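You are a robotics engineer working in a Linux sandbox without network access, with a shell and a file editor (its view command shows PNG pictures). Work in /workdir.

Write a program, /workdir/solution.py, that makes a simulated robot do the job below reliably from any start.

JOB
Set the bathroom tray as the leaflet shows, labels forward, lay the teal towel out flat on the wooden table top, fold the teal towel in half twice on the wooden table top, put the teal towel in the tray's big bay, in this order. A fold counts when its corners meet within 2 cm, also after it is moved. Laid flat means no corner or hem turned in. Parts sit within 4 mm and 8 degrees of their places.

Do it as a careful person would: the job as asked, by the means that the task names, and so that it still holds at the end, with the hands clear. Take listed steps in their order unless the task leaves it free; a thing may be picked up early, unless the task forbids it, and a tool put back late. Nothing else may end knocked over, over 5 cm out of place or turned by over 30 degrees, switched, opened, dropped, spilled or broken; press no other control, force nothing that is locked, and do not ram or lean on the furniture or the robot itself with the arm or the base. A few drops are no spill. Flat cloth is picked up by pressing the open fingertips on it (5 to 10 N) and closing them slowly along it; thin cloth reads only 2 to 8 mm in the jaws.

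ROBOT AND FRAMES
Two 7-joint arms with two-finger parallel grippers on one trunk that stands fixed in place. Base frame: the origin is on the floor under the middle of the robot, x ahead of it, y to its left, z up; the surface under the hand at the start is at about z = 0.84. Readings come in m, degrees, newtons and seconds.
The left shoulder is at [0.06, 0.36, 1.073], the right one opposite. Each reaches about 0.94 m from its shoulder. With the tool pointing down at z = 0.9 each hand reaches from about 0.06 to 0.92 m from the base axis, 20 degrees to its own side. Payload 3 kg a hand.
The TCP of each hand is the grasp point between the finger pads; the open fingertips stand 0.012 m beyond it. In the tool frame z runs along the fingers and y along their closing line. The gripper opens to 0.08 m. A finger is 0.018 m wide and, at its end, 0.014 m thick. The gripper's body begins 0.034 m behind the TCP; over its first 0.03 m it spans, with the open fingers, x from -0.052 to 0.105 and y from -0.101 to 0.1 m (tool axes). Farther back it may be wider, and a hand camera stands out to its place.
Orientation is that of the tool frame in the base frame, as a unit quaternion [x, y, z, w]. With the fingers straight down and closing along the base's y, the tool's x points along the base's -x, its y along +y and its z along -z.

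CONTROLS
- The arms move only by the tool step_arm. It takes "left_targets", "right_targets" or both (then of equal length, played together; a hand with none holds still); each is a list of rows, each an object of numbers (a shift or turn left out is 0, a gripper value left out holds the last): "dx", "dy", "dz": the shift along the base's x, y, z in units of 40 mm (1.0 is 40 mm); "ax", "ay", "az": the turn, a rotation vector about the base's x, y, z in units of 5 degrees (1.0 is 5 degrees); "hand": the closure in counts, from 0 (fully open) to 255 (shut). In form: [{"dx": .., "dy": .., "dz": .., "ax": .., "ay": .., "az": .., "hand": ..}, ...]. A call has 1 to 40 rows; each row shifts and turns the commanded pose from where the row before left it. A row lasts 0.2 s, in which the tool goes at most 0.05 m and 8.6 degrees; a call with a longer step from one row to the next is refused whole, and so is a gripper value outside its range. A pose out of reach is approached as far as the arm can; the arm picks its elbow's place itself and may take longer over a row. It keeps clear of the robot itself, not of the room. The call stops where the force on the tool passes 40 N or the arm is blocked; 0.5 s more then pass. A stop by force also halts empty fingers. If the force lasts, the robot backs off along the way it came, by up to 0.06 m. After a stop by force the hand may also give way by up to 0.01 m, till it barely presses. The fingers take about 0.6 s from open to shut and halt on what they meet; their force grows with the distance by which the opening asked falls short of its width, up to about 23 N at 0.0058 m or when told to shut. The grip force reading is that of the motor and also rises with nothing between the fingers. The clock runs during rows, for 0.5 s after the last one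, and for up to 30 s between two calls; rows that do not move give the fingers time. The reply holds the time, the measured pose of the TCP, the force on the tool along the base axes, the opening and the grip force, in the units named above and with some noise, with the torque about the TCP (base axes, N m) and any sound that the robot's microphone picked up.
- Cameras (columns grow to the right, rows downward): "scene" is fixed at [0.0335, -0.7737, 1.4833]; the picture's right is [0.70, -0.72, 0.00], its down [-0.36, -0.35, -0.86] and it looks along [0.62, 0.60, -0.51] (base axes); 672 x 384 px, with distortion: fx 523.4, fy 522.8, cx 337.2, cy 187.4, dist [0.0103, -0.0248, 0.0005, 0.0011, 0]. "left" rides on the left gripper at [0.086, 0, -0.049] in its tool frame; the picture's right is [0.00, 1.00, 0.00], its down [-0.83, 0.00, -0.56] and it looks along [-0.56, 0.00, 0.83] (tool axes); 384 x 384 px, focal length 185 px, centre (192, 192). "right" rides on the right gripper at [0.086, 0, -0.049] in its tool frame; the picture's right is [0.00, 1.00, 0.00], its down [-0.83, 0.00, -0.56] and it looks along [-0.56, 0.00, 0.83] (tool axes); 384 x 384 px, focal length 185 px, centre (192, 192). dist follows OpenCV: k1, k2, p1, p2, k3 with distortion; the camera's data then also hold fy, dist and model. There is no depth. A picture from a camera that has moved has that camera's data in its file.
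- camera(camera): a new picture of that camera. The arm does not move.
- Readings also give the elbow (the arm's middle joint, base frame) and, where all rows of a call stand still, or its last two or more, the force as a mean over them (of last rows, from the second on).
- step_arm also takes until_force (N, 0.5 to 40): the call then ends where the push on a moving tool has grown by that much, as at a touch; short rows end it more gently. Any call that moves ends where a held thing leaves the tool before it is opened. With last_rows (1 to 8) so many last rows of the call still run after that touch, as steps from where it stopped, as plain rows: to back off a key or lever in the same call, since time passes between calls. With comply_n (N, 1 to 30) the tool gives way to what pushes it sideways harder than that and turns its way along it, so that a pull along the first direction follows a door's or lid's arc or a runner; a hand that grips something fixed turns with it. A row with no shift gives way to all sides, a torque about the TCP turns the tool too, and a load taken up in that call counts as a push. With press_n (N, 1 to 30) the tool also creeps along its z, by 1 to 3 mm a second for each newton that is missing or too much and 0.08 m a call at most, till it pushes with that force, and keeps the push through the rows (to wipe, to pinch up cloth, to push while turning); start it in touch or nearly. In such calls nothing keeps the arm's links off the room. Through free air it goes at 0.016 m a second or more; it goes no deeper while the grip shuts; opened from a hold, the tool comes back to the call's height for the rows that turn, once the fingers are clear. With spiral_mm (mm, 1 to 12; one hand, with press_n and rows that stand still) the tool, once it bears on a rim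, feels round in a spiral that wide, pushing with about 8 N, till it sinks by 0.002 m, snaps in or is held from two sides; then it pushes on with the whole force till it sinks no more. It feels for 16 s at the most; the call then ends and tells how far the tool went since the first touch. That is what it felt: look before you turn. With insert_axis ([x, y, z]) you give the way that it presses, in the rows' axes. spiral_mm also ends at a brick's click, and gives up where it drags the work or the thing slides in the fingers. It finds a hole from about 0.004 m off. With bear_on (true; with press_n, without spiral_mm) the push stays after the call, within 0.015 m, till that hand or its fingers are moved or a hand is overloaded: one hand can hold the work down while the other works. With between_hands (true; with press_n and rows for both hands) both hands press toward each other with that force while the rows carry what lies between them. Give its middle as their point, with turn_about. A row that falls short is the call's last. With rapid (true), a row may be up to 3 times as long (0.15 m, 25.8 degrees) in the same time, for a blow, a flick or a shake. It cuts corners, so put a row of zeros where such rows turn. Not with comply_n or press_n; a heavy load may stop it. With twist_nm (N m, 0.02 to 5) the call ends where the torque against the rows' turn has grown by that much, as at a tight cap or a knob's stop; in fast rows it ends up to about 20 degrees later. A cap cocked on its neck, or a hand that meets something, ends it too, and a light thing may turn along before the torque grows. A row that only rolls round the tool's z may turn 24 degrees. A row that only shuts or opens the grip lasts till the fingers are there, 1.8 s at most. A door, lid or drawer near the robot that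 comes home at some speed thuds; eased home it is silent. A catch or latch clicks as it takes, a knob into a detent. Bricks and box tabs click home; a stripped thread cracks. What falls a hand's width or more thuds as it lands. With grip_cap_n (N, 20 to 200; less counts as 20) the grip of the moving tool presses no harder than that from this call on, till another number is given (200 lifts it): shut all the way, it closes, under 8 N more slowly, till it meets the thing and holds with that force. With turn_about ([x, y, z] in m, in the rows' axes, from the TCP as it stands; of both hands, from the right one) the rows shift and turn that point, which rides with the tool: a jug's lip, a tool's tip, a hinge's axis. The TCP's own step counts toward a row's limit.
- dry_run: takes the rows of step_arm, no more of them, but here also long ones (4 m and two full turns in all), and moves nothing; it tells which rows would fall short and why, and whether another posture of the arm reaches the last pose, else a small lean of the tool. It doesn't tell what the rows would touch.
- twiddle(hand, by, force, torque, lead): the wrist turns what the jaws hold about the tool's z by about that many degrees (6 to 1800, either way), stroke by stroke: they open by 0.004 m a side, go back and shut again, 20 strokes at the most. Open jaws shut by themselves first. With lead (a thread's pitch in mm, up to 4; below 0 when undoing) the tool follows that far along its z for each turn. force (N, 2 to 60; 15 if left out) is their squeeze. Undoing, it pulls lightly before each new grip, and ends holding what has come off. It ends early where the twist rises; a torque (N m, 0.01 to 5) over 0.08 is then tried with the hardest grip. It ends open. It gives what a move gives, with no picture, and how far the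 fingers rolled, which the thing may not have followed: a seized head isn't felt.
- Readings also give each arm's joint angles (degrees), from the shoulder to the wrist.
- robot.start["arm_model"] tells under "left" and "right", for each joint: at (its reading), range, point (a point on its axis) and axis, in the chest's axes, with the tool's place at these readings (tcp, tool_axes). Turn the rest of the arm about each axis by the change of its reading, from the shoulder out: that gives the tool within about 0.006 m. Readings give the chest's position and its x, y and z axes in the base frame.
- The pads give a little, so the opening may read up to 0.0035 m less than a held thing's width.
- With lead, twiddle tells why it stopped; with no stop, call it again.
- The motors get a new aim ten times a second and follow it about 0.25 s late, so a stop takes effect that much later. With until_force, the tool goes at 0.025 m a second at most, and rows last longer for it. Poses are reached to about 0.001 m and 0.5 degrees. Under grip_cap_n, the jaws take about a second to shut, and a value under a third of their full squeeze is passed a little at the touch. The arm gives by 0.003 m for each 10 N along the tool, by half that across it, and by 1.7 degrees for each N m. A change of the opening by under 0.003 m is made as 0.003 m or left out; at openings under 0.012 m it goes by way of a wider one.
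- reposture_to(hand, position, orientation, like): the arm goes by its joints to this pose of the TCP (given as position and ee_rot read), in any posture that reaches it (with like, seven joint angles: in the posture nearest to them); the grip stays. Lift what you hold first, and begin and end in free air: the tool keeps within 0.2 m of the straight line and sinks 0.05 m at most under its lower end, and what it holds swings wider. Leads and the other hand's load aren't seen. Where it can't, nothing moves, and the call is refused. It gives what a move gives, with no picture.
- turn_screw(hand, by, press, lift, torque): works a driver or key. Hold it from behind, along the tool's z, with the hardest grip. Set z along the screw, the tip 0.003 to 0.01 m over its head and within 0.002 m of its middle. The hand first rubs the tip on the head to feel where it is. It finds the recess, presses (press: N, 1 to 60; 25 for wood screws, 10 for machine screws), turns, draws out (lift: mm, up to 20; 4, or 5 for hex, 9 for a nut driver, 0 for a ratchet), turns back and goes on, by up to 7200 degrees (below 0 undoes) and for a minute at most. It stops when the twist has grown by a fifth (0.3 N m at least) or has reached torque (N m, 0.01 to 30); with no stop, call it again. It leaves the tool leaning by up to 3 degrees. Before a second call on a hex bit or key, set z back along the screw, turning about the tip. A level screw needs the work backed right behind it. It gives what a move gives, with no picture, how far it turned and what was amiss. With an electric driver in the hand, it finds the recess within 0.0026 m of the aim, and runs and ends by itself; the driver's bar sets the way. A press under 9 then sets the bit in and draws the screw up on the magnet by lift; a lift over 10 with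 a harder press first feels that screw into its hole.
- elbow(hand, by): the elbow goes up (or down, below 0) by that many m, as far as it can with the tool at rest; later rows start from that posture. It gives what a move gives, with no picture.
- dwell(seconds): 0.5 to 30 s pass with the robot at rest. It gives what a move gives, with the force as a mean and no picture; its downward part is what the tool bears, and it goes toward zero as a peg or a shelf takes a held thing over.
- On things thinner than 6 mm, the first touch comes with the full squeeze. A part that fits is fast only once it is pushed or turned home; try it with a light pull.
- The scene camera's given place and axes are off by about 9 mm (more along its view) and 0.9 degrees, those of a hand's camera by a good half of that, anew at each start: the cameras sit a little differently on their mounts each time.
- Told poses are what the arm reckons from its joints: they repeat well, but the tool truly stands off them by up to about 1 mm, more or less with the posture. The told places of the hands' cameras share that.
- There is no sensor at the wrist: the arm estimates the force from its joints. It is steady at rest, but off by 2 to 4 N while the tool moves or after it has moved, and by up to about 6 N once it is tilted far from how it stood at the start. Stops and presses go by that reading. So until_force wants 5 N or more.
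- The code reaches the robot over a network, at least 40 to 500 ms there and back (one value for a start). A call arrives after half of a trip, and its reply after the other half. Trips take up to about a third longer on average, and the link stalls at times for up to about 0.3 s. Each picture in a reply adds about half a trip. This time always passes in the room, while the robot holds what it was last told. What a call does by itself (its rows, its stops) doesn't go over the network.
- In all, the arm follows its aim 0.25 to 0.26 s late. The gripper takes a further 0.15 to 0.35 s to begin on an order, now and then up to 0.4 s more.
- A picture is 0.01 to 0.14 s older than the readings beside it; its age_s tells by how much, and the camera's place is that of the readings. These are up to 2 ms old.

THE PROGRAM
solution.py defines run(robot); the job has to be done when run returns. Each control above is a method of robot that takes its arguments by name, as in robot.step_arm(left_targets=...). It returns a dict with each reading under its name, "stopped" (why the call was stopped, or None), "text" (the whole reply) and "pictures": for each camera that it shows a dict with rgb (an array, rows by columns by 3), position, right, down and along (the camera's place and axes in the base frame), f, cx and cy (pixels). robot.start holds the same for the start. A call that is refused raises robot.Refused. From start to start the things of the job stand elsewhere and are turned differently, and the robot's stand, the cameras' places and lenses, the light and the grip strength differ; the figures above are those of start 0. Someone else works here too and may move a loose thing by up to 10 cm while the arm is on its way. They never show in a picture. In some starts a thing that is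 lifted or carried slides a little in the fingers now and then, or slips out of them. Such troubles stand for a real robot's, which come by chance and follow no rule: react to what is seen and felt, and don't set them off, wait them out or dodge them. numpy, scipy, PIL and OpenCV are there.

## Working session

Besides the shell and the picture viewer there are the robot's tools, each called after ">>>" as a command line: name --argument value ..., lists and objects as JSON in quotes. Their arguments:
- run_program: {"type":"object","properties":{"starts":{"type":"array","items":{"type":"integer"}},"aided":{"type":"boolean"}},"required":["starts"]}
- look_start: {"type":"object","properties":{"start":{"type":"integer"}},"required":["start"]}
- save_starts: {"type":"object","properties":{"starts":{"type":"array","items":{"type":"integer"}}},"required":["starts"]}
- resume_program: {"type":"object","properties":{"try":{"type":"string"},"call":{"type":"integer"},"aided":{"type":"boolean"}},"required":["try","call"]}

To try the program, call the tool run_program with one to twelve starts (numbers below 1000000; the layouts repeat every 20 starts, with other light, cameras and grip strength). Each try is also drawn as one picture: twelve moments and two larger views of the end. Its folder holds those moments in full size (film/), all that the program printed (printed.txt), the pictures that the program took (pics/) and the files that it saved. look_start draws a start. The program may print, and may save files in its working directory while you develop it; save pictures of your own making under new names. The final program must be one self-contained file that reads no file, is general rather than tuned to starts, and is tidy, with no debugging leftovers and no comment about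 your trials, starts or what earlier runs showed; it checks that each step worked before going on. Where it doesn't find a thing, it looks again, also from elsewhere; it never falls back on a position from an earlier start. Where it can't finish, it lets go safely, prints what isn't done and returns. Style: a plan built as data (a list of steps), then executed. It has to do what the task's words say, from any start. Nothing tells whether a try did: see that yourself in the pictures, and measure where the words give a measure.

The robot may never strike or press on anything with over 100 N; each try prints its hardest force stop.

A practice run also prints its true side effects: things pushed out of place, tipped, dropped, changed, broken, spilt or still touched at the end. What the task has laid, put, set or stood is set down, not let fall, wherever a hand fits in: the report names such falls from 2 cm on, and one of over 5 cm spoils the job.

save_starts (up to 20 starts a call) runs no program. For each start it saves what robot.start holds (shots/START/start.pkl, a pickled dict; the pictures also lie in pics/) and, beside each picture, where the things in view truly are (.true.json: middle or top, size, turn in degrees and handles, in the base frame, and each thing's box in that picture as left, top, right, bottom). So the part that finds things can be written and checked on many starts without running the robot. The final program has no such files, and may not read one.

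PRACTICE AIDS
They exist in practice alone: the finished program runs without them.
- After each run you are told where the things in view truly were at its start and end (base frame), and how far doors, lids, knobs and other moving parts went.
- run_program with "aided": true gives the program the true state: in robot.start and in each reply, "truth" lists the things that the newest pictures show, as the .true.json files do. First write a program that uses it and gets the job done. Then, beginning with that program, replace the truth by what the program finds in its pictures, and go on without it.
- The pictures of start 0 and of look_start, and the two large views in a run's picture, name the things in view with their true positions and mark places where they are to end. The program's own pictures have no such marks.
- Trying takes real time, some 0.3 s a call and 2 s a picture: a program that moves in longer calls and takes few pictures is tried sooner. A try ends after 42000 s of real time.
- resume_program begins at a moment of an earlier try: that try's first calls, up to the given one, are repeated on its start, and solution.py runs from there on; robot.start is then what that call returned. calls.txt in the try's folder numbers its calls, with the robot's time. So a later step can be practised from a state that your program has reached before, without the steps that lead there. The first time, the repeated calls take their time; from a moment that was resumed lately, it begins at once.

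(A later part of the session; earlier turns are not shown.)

View /workdir/v/s0.png

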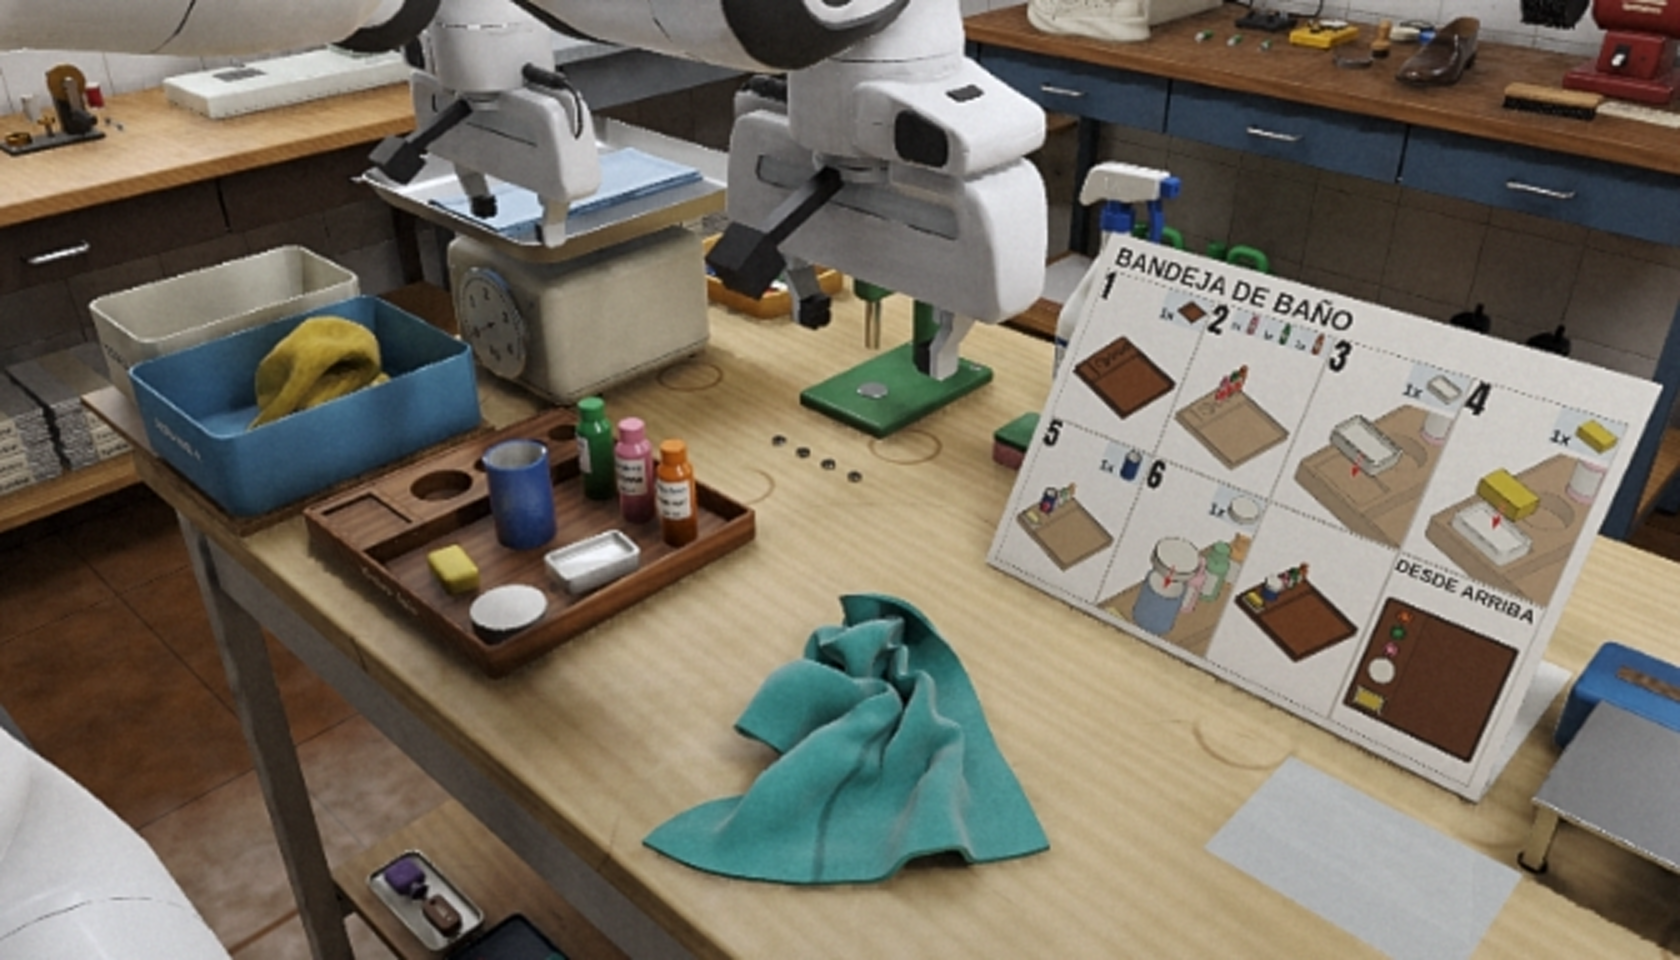

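View /workdir/v/starts0.png

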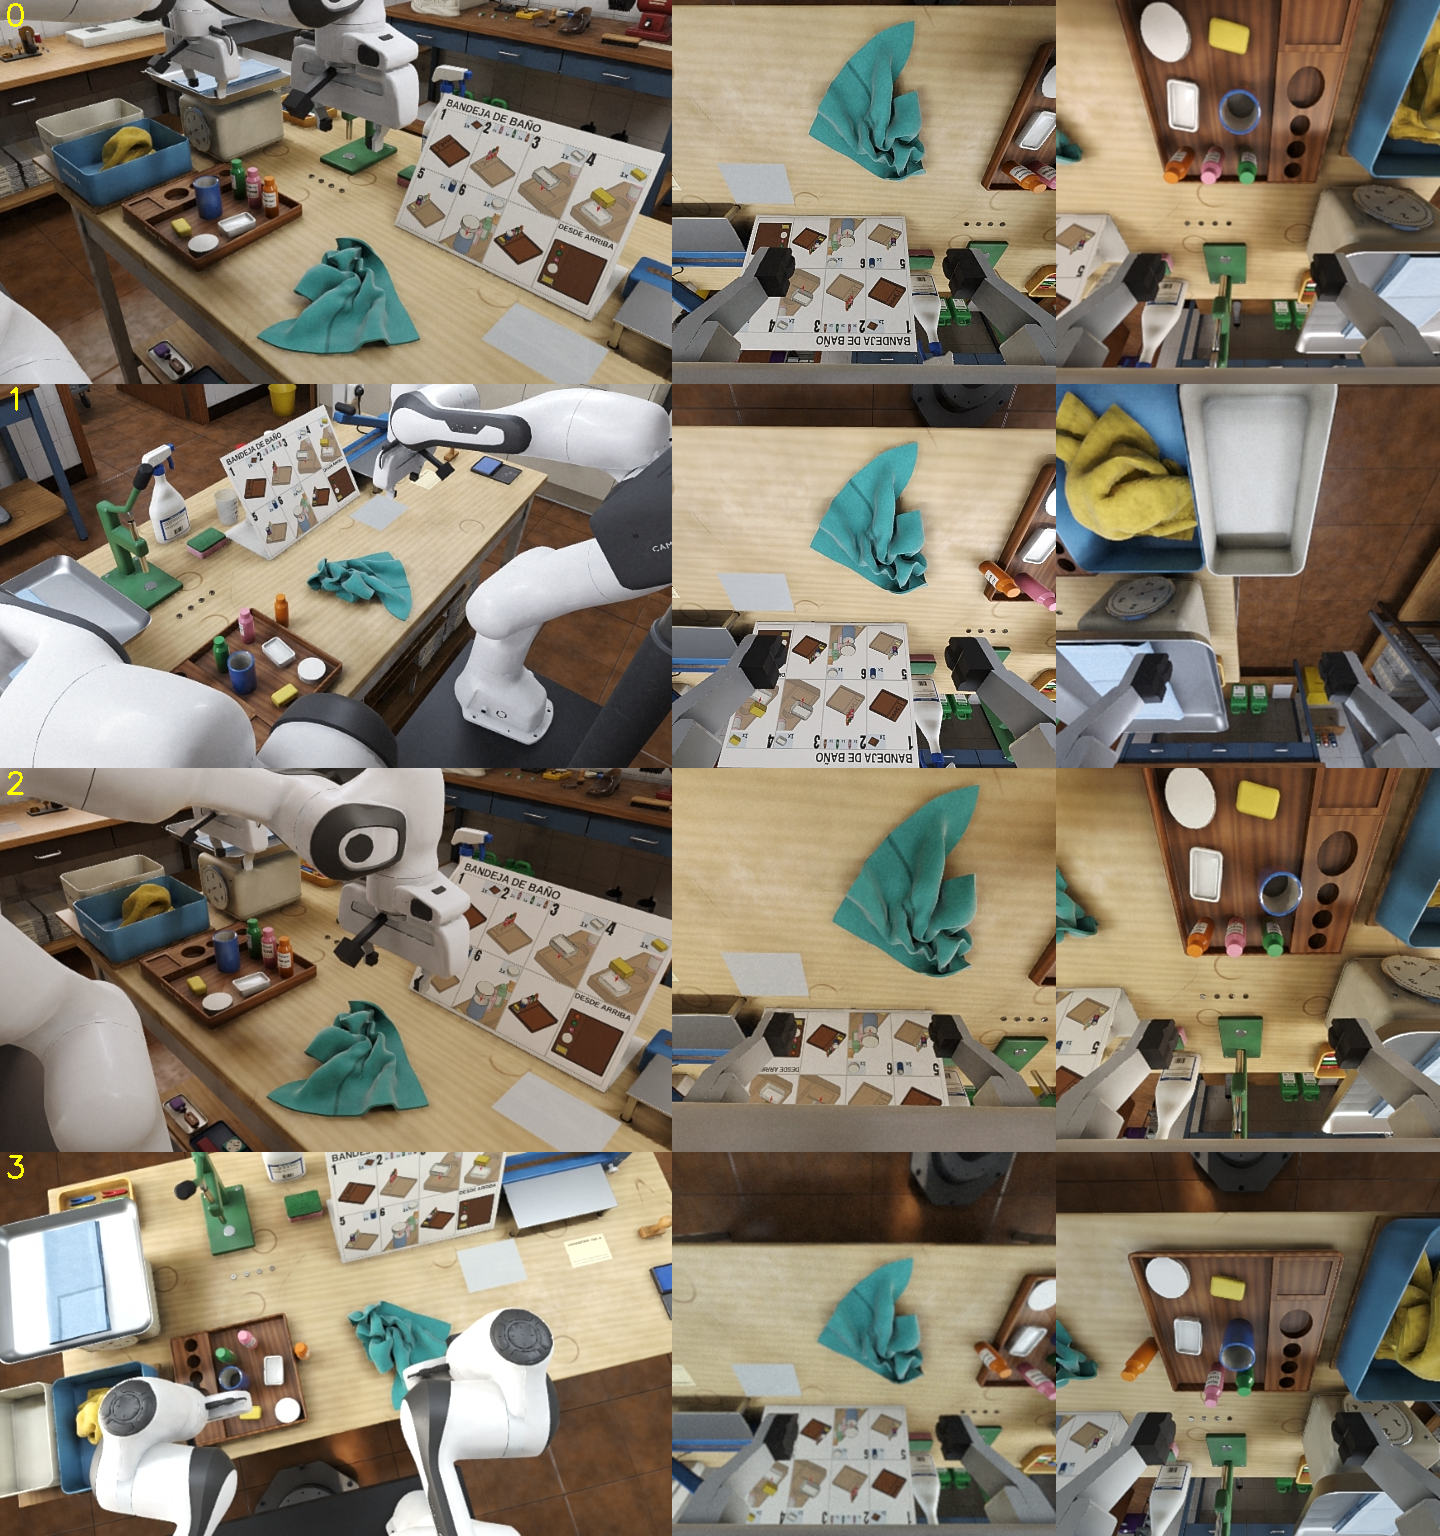

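View /workdir/v/starts1.png

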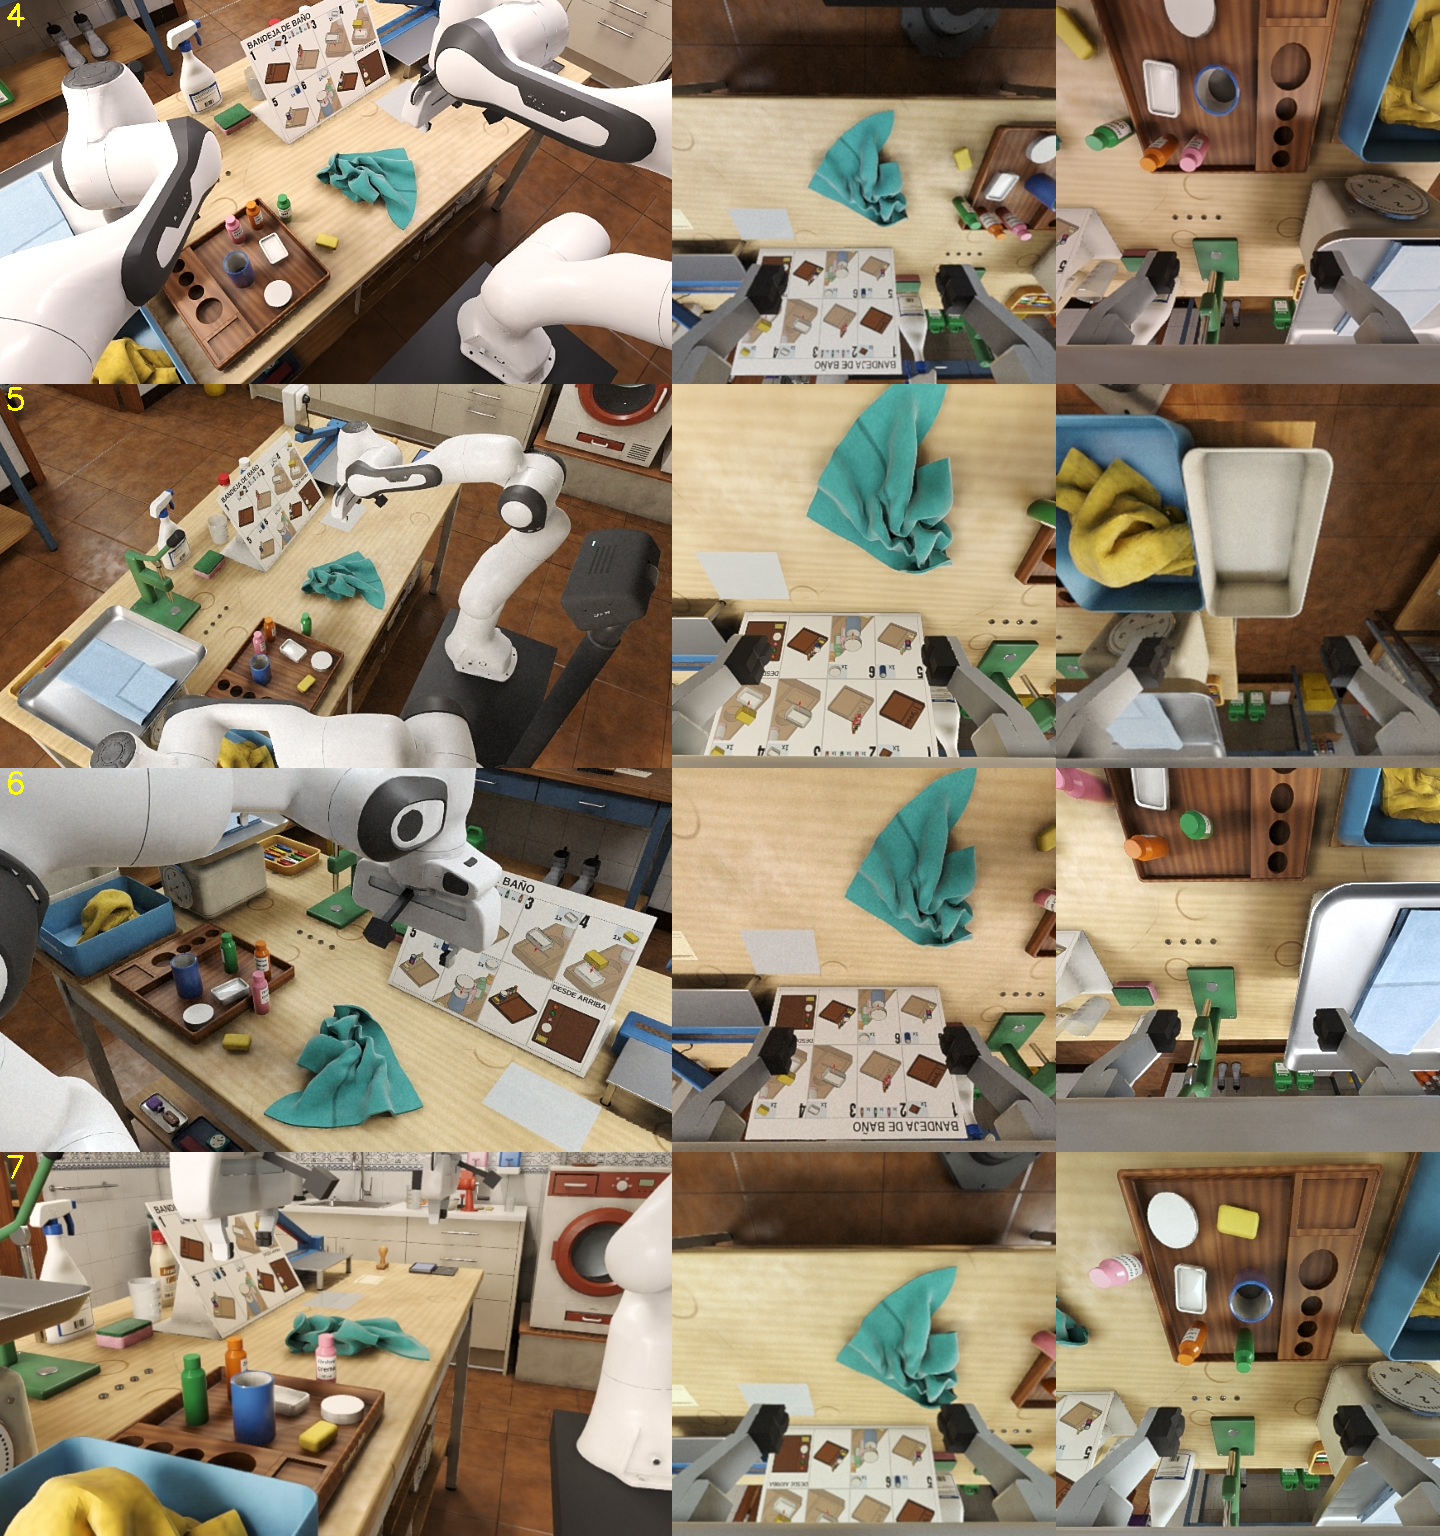

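View /workdir/v/starts2.png

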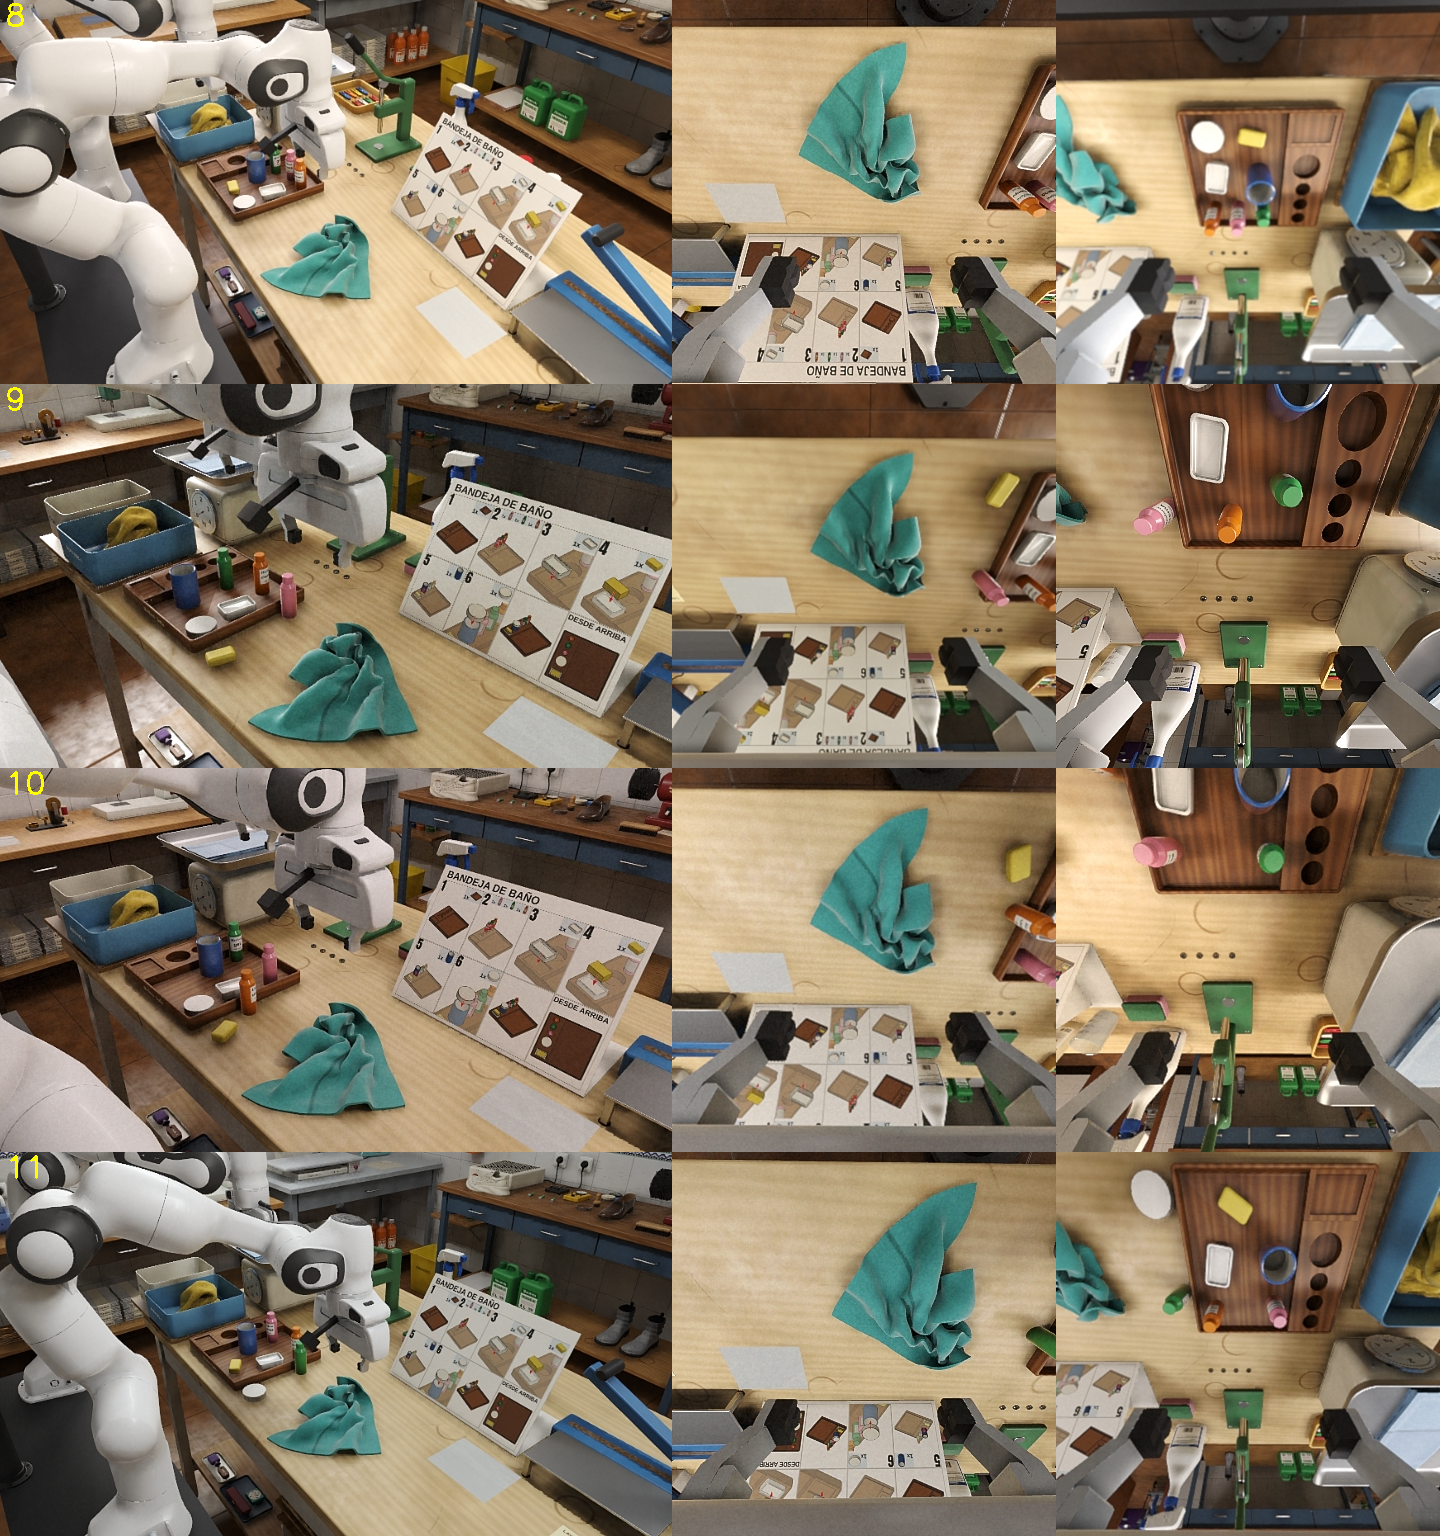

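View /workdir/v/starts3.png

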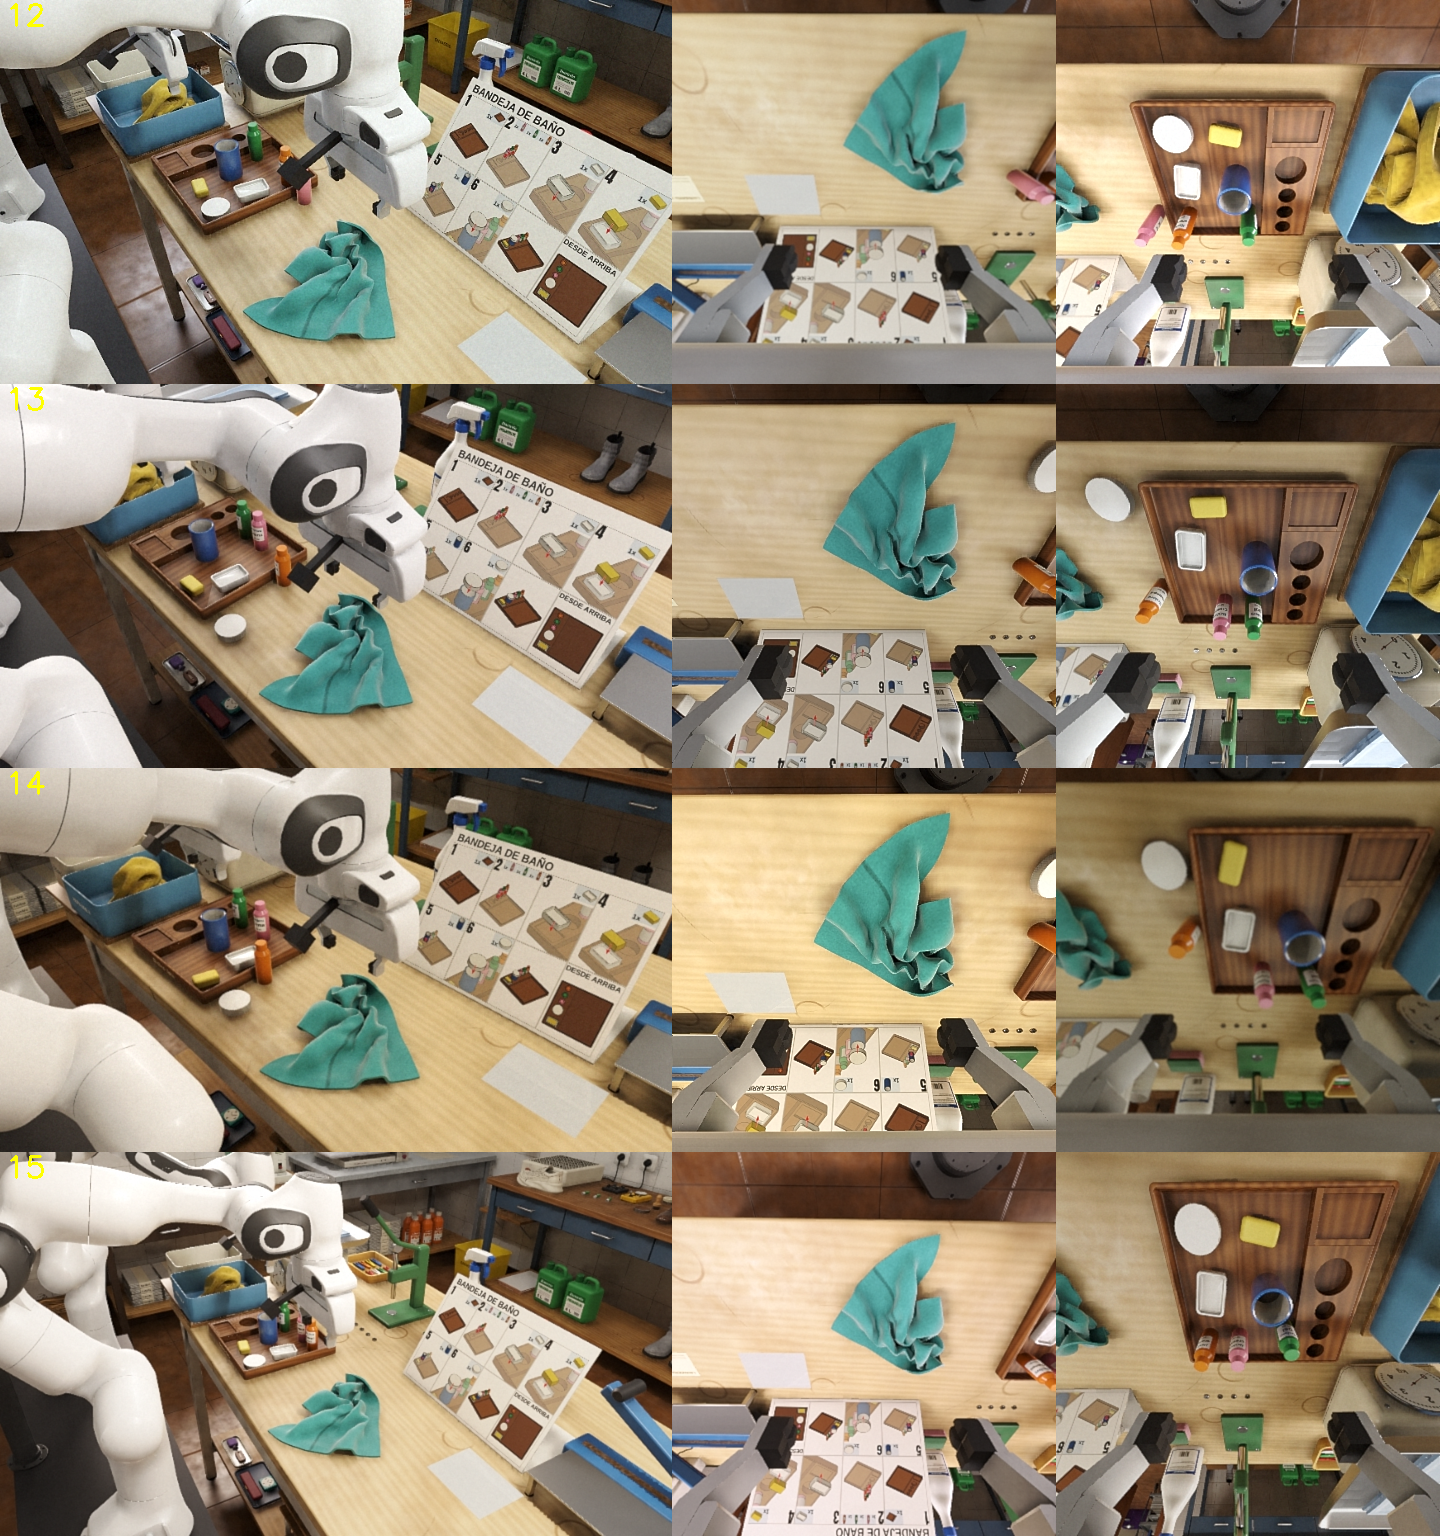

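View /workdir/v/starts4.png

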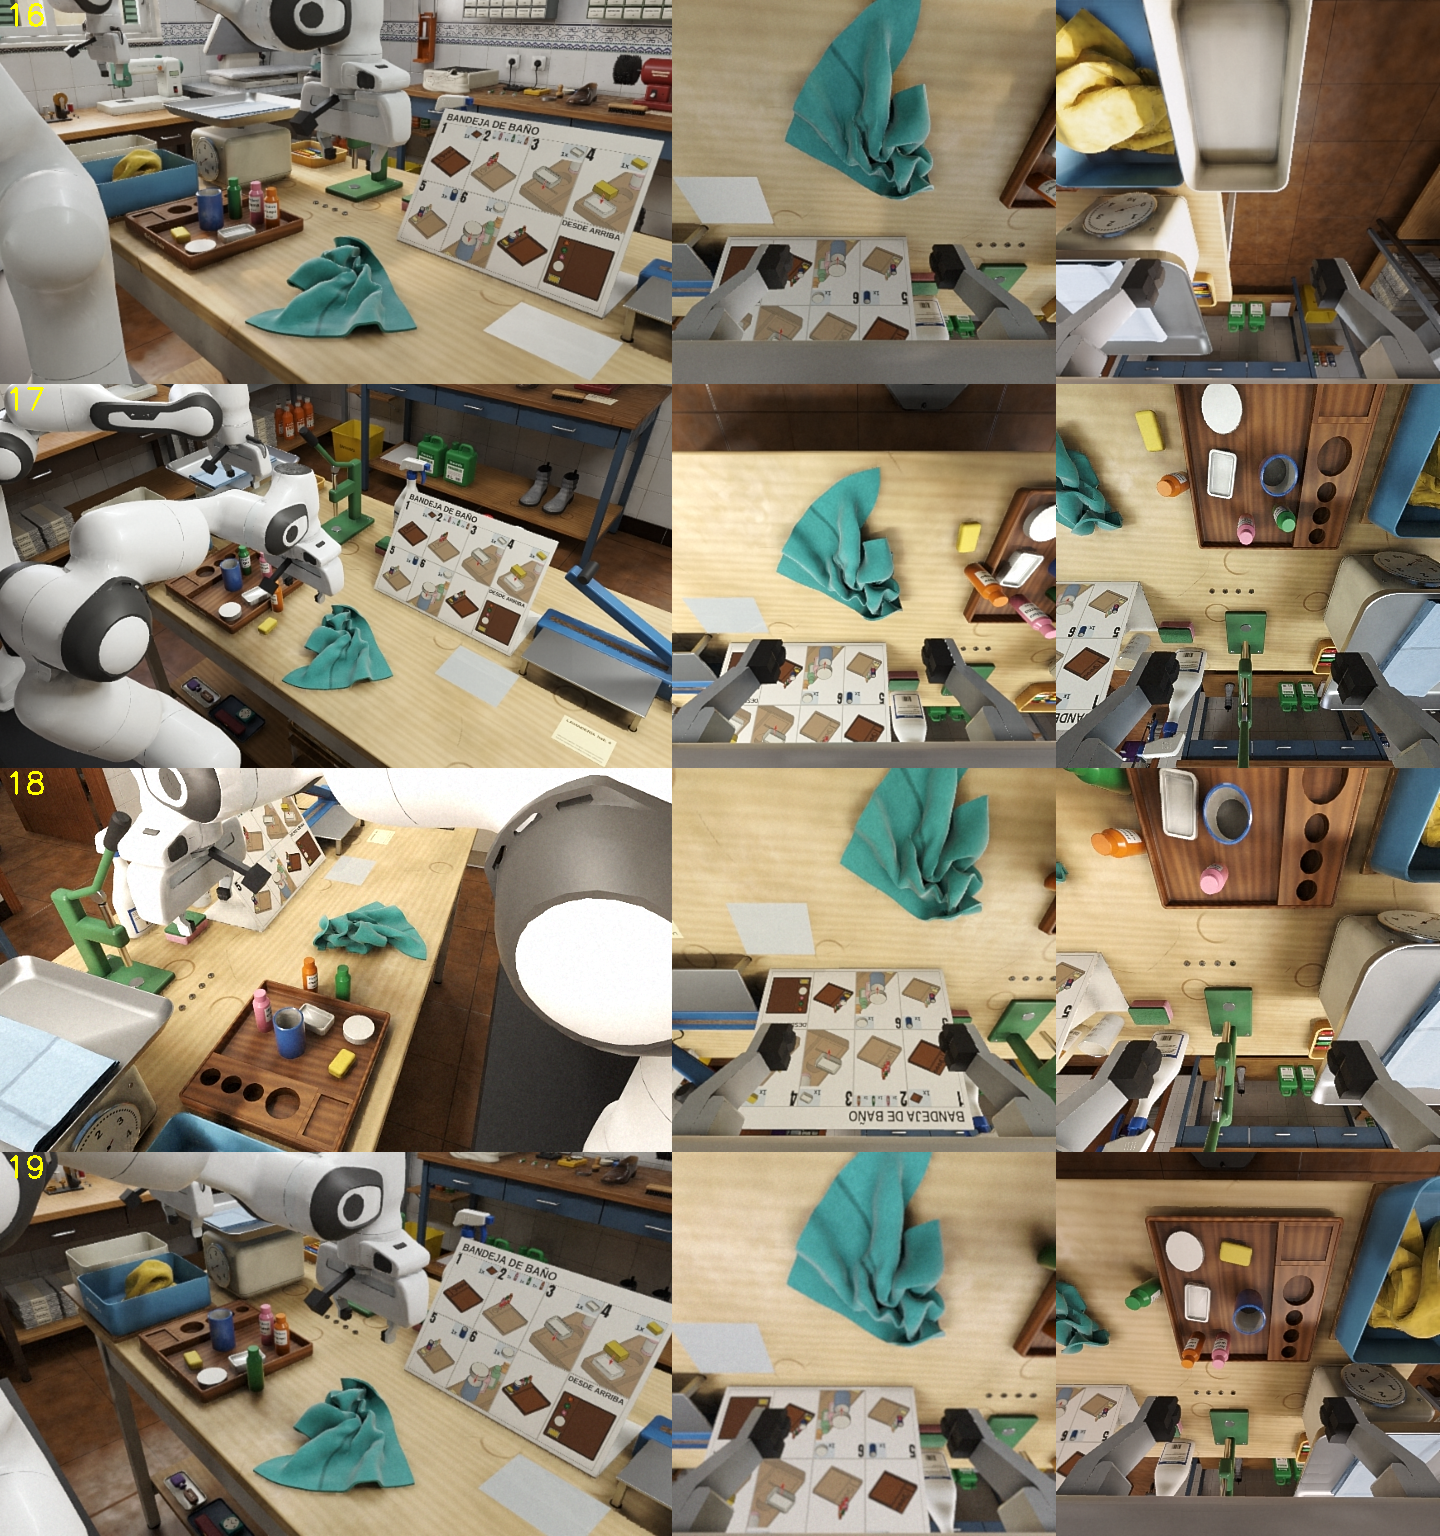

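```bash
cd /workdir && python3 -c "
import json,pickle
for s in range(20):
    T={}
    for c in ['scene','right','left']:
        for t in json.load(open(f'shots/{s}/pics/000_{c}.true.json'))['things']: T[t['name']]=t
    d=pickle.load(open(f'shots/{s}/start.pkl','rb'))
    print('==',s,'L',d['left_position'],'R',d['right_position'],'chest',d['chest position'],d['chest axes'][0],'cam',d['pictures']['scene']['position'], d['pictures']['left']['f'], d['pictures']['right']['f'])
    o=[]
    for n in ['wooden bathroom tray','shampoo refill','shower gel refill','body lotion refill','tooth mug','china soap dish','lemon soap','mug cover']:
        t=T.get(n)
        o.append(n.split()[-2][:4]+n.split()[-1][:3]+(' %.3f %.3f %.3f %d'%(*t['centre'],t['yaw']) if t else ' -'))
    print('  ',' | '.join(o))
    t=T['teal towel']; print('   towel',t['own_corners'],t['lies_open'],'table',T['wooden table top']['top'],T['wooden table top']['yaw'])
"
```

```text
== 0 L [0.5848, 0.1154, 1.1341] R [0.5284, -0.3258, 1.1881] chest [-0.0001, -0.0, 1.0729] [1.0, 0.0004, 0.0] cam [ 0.0335 -0.7737  1.4833] 185.3 185.3
   bathtra 0.555 0.110 0.855 -90 | shamref 0.640 0.005 0.894 -60 | gelref 0.640 0.120 0.894 -125 | lotiref 0.640 0.062 0.894 -70 | tootmug 0.550 0.110 0.887 -90 | soapdis 0.555 0.018 0.856 -10 | lemosoa 0.467 0.095 0.856 -102 | mugcov 0.465 0.010 0.854 -90
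   towel [[0.641, -0.198, 0.843], [0.567, -0.272, 0.843], [0.389, -0.252, 0.843], [0.569, -0.449, 0.843]] 0.35 table [0.795, -0.3, 0.84] -90.0
== 1 L [0.4599, 0.488, 1.1579] R [0.3802, -0.4322, 1.1566] chest [-0.0001, -0.0001, 1.0729] [1.0, 0.0004, 0.0] cam [-0.1051  0.4463  1.7619] 185.3 185.3
   bathtra - | shamref 0.514 -0.160 0.888 31 | gelref 0.523 0.019 0.894 11 | lotiref 0.541 -0.073 0.894 133 | tootmug 0.456 0.024 0.887 69 | soapdis 0.455 -0.082 0.856 -10 | lemosoa 0.367 -0.005 0.856 -102 | mugcov 0.365 -0.090 0.854 -90
   towel [[0.541, -0.298, 0.843], [0.467, -0.372, 0.843], [0.289, -0.352, 0.843], [0.469, -0.549, 0.843]] 0.35 table [0.695, -0.4, 0.84] -90.0
== 2 L [0.4852, -0.015, 1.1192] R [0.4319, -0.4908, 1.0954] chest [0.0001, 0.0, 1.073] [1.0, 0.0004, 0.0] cam [-0.0507 -0.8734  1.4868] 185.3 185.3
   bathtra 0.455 0.010 0.855 -90 | shamref 0.540 -0.095 0.894 -60 | gelref 0.540 0.020 0.894 -125 | lotiref 0.540 -0.038 0.894 -70 | tootmug 0.466 0.023 0.887 -28 | soapdis 0.455 -0.082 0.856 -10 | lemosoa 0.367 -0.005 0.856 -102 | mugcov 0.365 -0.090 0.854 -90
   towel [[0.541, -0.298, 0.843], [0.467, -0.372, 0.843], [0.289, -0.352, 0.843], [0.469, -0.549, 0.843]] 0.35 table [0.695, -0.4, 0.84] -90.0
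== 3 L [0.4095, 0.0302, 1.1033] R [0.3776, -0.4368, 1.1522] chest [0.0, 0.0002, 1.0731] [1.0, 0.0004, 0.0] cam [ 0.319  -0.2255  1.8821] 185.3 185.3
   bathtra 0.505 0.010 0.855 -90 | shamref 0.532 -0.163 0.888 2 | gelref 0.561 0.020 0.894 81 | lotiref 0.590 -0.038 0.894 -70 | tootmug 0.500 0.010 0.887 -90 | soapdis 0.505 -0.082 0.856 -10 | lemosoa 0.417 -0.005 0.856 -102 | mugcov 0.401 -0.095 0.854 75
   towel [[0.591, -0.298, 0.843], [0.517, -0.372, 0.843], [0.339, -0.352, 0.843], [0.519, -0.549, 0.843]] 0.35 table [0.745, -0.4, 0.84] -90.0
== 4 L [0.5681, 0.0452, 1.1228] R [0.3589, -0.4136, 1.186] chest [-0.0001, -0.0001, 1.0729] [1.0, 0.0, 0.0] cam [0.096  0.0776 1.7204] 185.3 185.3
   bathtra 0.505 0.010 0.855 -90 | shamref 0.590 -0.095 0.894 -60 | gelref 0.561 -0.161 0.888 -128 | lotiref 0.590 -0.038 0.894 -70 | tootmug 0.500 0.010 0.887 -90 | soapdis 0.505 -0.082 0.856 -10 | lemosoa 0.439 -0.190 0.850 -150 | mugcov 0.412 -0.024 0.854 -82
   towel [[0.591, -0.298, 0.843], [0.517, -0.372, 0.843], [0.339, -0.352, 0.843], [0.519, -0.549, 0.843]] 0.35 table [0.745, -0.4, 0.84] -90.0
== 5 L [0.4404, 0.5386, 1.1221] R [0.5081, -0.4088, 1.1133] chest [-0.0001, -0.0, 1.0731] [1.0, 0.0, 0.0] cam [0.0093 0.675  2.1439] 185.3 185.3
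   bathtra - | shamref 0.590 -0.045 0.894 -60 | gelref 0.505 -0.112 0.888 104 | lotiref 0.590 0.012 0.894 -70 | tootmug 0.541 0.080 0.887 -167 | soapdis 0.505 -0.032 0.856 -10 | lemosoa 0.417 0.045 0.856 -102 | mugcov 0.415 -0.040 0.854 -90
   towel [[0.591, -0.248, 0.843], [0.517, -0.322, 0.843], [0.339, -0.302, 0.843], [0.519, -0.499, 0.843]] 0.35 table [0.745, -0.35, 0.84] -90.0
== 6 L [0.6662, 0.1058, 1.1649] R [0.5123, -0.4596, 1.1607] chest [0.0, 0.0001, 1.0729] [1.0, 0.0, 0.0] cam [-0.0054 -0.75    1.5582] 185.3 185.3
   bathtra - | shamref 0.590 -0.045 0.894 -60 | gelref 0.564 0.034 0.894 -147 | lotiref 0.518 -0.113 0.888 24 | tootmug 0.458 0.045 0.887 81 | soapdis 0.505 -0.032 0.856 -10 | lemosoa 0.418 -0.149 0.850 125 | mugcov 0.415 -0.040 0.854 -90
   towel [[0.591, -0.248, 0.843], [0.517, -0.322, 0.843], [0.339, -0.302, 0.843], [0.519, -0.499, 0.843]] 0.35 table [0.745, -0.35, 0.84] -90.0
== 7 L [0.5485, -0.0372, 1.0993] R [0.4129, -0.5406, 1.0874] chest [-0.0, 0.0001, 1.073] [1.0, 0.0004, 0.0] cam [0.2541 0.4692 1.1789] 185.3 185.3
   bathtra 0.555 -0.040 0.855 -90 | shamref 0.629 -0.134 0.894 -60 | gelref 0.645 -0.051 0.894 66 | lotiref 0.516 -0.208 0.888 -154 | tootmug 0.550 -0.040 0.887 -90 | soapdis 0.555 -0.132 0.856 -10 | lemosoa 0.467 -0.055 0.856 -102 | mugcov 0.465 -0.140 0.854 -90
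   towel [[0.641, -0.348, 0.843], [0.567, -0.422, 0.843], [0.389, -0.402, 0.843], [0.569, -0.599, 0.843]] 0.35 table [0.795, -0.45, 0.84] -90.0
== 8 L [0.333, 0.0445, 1.1735] R [0.404, -0.3589, 1.1543] chest [-0.0001, 0.0001, 1.0728] [1.0, 0.0004, 0.0] cam [-0.0296 -1.149   1.7345] 185.3 185.3
   bathtra 0.455 0.060 0.855 -90 | shamref 0.540 -0.045 0.894 -60 | gelref 0.514 0.067 0.894 22 | lotiref 0.540 0.012 0.894 -70 | tootmug 0.450 0.060 0.887 -90 | soapdis 0.455 -0.032 0.856 -10 | lemosoa 0.367 0.045 0.856 -102 | mugcov 0.365 -0.040 0.854 -90
   towel [[0.541, -0.248, 0.843], [0.467, -0.322, 0.843], [0.289, -0.302, 0.843], [0.469, -0.499, 0.843]] 0.35 table [0.695, -0.35, 0.84] -90.0
== 9 L [0.6351, 0.0246, 1.117] R [0.4707, -0.3815, 1.1556] chest [0.0001, -0.0002, 1.073] [1.0, 0.0004, 0.0] cam [ 0.0511 -0.8452  1.4625] 185.3 185.3
   bathtra 0.555 0.060 0.855 -90 | shamref 0.640 -0.005 0.894 19 | gelref 0.596 0.069 0.894 -143 | lotiref 0.632 -0.109 0.888 -169 | tootmug 0.497 0.069 0.887 -76 | soapdis 0.555 -0.032 0.856 -10 | lemosoa 0.444 -0.140 0.850 -18 | mugcov 0.465 -0.040 0.854 -90
   towel [[0.641, -0.248, 0.843], [0.567, -0.322, 0.843], [0.389, -0.302, 0.843], [0.569, -0.499, 0.843]] 0.35 table [0.795, -0.35, 0.84] -90.0
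== 10 L [0.6513, 0.163, 1.1341] R [0.451, -0.2881, 1.1362] chest [-0.0002, -0.0001, 1.0729] [1.0, 0.0004, 0.0] cam [ 0.0048 -0.7736  1.4442] 185.3 185.3
   bathtra 0.505 0.160 0.855 -90 | shamref 0.490 -0.007 0.888 51 | gelref 0.591 0.190 0.894 -13 | lotiref 0.583 0.044 0.894 118 | tootmug 0.515 0.175 0.887 -179 | soapdis 0.505 0.068 0.856 -10 | lemosoa 0.409 -0.043 0.850 -155 | mugcov 0.415 0.060 0.854 -90
   towel [[0.591, -0.148, 0.843], [0.517, -0.222, 0.843], [0.339, -0.202, 0.843], [0.519, -0.399, 0.843]] 0.35 table [0.745, -0.25, 0.84] -90.0
== 11 L [0.5176, -0.028, 1.1805] R [0.4674, -0.4908, 1.0899] chest [-0.0001, 0.0001, 1.073] [1.0, 0.0004, 0.0] cam [-0.094  -1.2021  1.6455] 185.3 185.3
   bathtra 0.505 0.010 0.855 -90 | shamref 0.590 -0.095 0.894 -60 | gelref 0.558 -0.161 0.888 135 | lotiref 0.579 0.028 0.894 -69 | tootmug 0.491 0.019 0.887 145 | soapdis 0.505 -0.082 0.856 -10 | lemosoa 0.414 -0.048 0.856 -123 | mugcov 0.401 -0.181 0.848 -86
   towel [[0.591, -0.298, 0.843], [0.517, -0.372, 0.843], [0.339, -0.352, 0.843], [0.519, -0.549, 0.843]] 0.35 table [0.745, -0.4, 0.84] -90.0
== 12 L [0.409, 0.0377, 1.1091] R [0.4706, -0.5039, 1.1548] chest [-0.0, -0.0001, 1.073] [1.0, 0.0004, 0.0] cam [ 0.1532 -0.9063  1.5747] 185.3 185.3
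   bathtra 0.505 0.010 0.855 -90 | shamref 0.590 -0.095 0.894 -60 | gelref 0.580 0.033 0.894 156 | lotiref 0.589 -0.164 0.888 144 | tootmug 0.500 0.010 0.887 -90 | soapdis 0.505 -0.082 0.856 -10 | lemosoa 0.417 -0.005 0.856 -102 | mugcov 0.415 -0.090 0.854 -90
   towel [[0.591, -0.298, 0.843], [0.517, -0.372, 0.843], [0.339, -0.352, 0.843], [0.519, -0.549, 0.843]] 0.35 table [0.745, -0.4, 0.84] -90.0
== 13 L [0.4063, 0.0592, 1.107] R [0.4509, -0.4173, 1.1152] chest [-0.0002, 0.0001, 1.0728] [1.0, 0.0004, 0.0] cam [ 0.0515 -0.7778  1.6096] 185.3 185.3
   bathtra 0.505 0.060 0.855 -90 | shamref 0.556 -0.111 0.888 -138 | gelref 0.590 0.070 0.894 -125 | lotiref 0.590 0.012 0.894 -70 | tootmug 0.484 0.075 0.887 -172 | soapdis 0.470 -0.036 0.856 173 | lemosoa 0.399 0.001 0.856 -88 | mugcov 0.392 -0.146 0.848 15
   towel [[0.591, -0.248, 0.843], [0.517, -0.322, 0.843], [0.339, -0.302, 0.843], [0.519, -0.499, 0.843]] 0.35 table [0.745, -0.35, 0.84] -90.0
== 14 L [0.4093, 0.0341, 1.0863] R [0.3976, -0.359, 1.0846] chest [-0.0, -0.0, 1.0731] [1.0, 0.0004, 0.0] cam [-0.0322 -0.7766  1.5081] 185.3 185.3
   bathtra 0.455 0.110 0.855 -90 | shamref 0.450 -0.059 0.888 149 | gelref 0.540 0.145 0.894 -111 | lotiref 0.540 0.062 0.894 -70 | tootmug 0.450 0.110 0.887 -90 | soapdis 0.455 0.018 0.856 -10 | lemosoa 0.356 0.013 0.856 164 | mugcov 0.360 -0.082 0.848 -153
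   towel [[0.541, -0.198, 0.843], [0.467, -0.272, 0.843], [0.289, -0.252, 0.843], [0.469, -0.449, 0.843]] 0.35 table [0.695, -0.3, 0.84] -90.0
== 15 L [0.484, 0.0306, 1.1125] R [0.4091, -0.4214, 1.1553] chest [0.0, 0.0001, 1.073] [1.0, 0.0, 0.0] cam [ 0.0088 -1.2005  1.6547] 185.3 185.3
   bathtra 0.505 0.060 0.855 -90 | shamref 0.590 -0.045 0.894 -60 | gelref 0.568 0.093 0.894 -89 | lotiref 0.590 0.012 0.894 -70 | tootmug 0.500 0.060 0.887 -90 | soapdis 0.505 -0.032 0.856 -10 | lemosoa 0.417 0.045 0.856 -102 | mugcov 0.415 -0.040 0.854 -90
   towel [[0.591, -0.248, 0.843], [0.517, -0.322, 0.843], [0.339, -0.302, 0.843], [0.519, -0.499, 0.843]] 0.35 table [0.745, -0.35, 0.84] -90.0
== 16 L [0.4665, 0.4639, 1.1413] R [0.4536, -0.4685, 1.0914] chest [0.0001, 0.0002, 1.0731] [1.0, 0.0004, 0.0] cam [-0.1118 -1.0183  1.299 ] 185.3 185.3
   bathtra - | shamref 0.540 -0.145 0.894 -60 | gelref 0.521 -0.028 0.894 88 | lotiref 0.540 -0.088 0.894 -70 | tootmug 0.450 -0.040 0.887 -90 | soapdis 0.455 -0.132 0.856 -10 | lemosoa 0.367 -0.055 0.856 -102 | mugcov 0.365 -0.140 0.854 -90
   towel [[0.541, -0.348, 0.843], [0.467, -0.422, 0.843], [0.289, -0.402, 0.843], [0.469, -0.599, 0.843]] 0.35 table [0.695, -0.45, 0.84] -90.0
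== 17 L [0.6097, 0.0695, 1.189] R [0.459, -0.281, 1.0991] chest [0.0002, 0.0001, 1.0732] [1.0, 0.0004, 0.0] cam [-0.1323 -0.8964  1.8022] 185.3 185.3
   bathtra 0.555 0.110 0.855 -90 | shamref 0.566 -0.058 0.888 -102 | gelref 0.618 0.130 0.894 -24 | lotiref 0.640 0.062 0.894 -70 | tootmug 0.550 0.110 0.887 -90 | soapdis 0.555 0.018 0.856 -10 | lemosoa 0.494 -0.094 0.850 -174 | mugcov 0.466 0.025 0.854 -93
   towel [[0.641, -0.198, 0.843], [0.567, -0.272, 0.843], [0.389, -0.252, 0.843], [0.569, -0.449, 0.843]] 0.35 table [0.795, -0.3, 0.84] -90.0
== 18 L [0.6203, 0.1601, 1.1507] R [0.5657, -0.3538, 1.1557] chest [-0.0001, 0.0, 1.0731] [1.0, 0.0, 0.0] cam [0.2523 0.5656 1.4784] 185.3 185.3
   bathtra 0.505 0.160 0.855 -90 | shamref 0.546 -0.009 0.888 -112 | gelref 0.474 -0.011 0.888 7 | lotiref 0.590 0.112 0.894 -70 | tootmug 0.520 0.139 0.887 5 | soapdis 0.505 0.068 0.856 -10 | lemosoa 0.417 0.145 0.856 -102 | mugcov 0.415 0.060 0.854 -90
   towel [[0.591, -0.148, 0.843], [0.517, -0.222, 0.843], [0.339, -0.202, 0.843], [0.519, -0.399, 0.843]] 0.35 table [0.745, -0.25, 0.84] -90.0
== 19 L [0.5038, 0.1182, 1.1466] R [0.5676, -0.3269, 1.0897] chest [-0.0002, 0.0, 1.0732] [1.0, 0.0, 0.0] cam [ 0.0759 -0.8132  1.4649] 185.3 185.3
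   bathtra 0.555 0.110 0.855 -90 | shamref 0.640 0.005 0.894 -60 | gelref 0.526 -0.060 0.888 121 | lotiref 0.640 0.062 0.894 -70 | tootmug 0.556 0.118 0.887 92 | soapdis 0.555 0.018 0.856 -10 | lemosoa 0.467 0.095 0.856 -102 | mugcov 0.465 0.010 0.854 -90
   towel [[0.641, -0.198, 0.843], [0.567, -0.272, 0.843], [0.389, -0.252, 0.843], [0.569, -0.449, 0.843]] 0.35 table [0.795, -0.3, 0.84] -90.0
```

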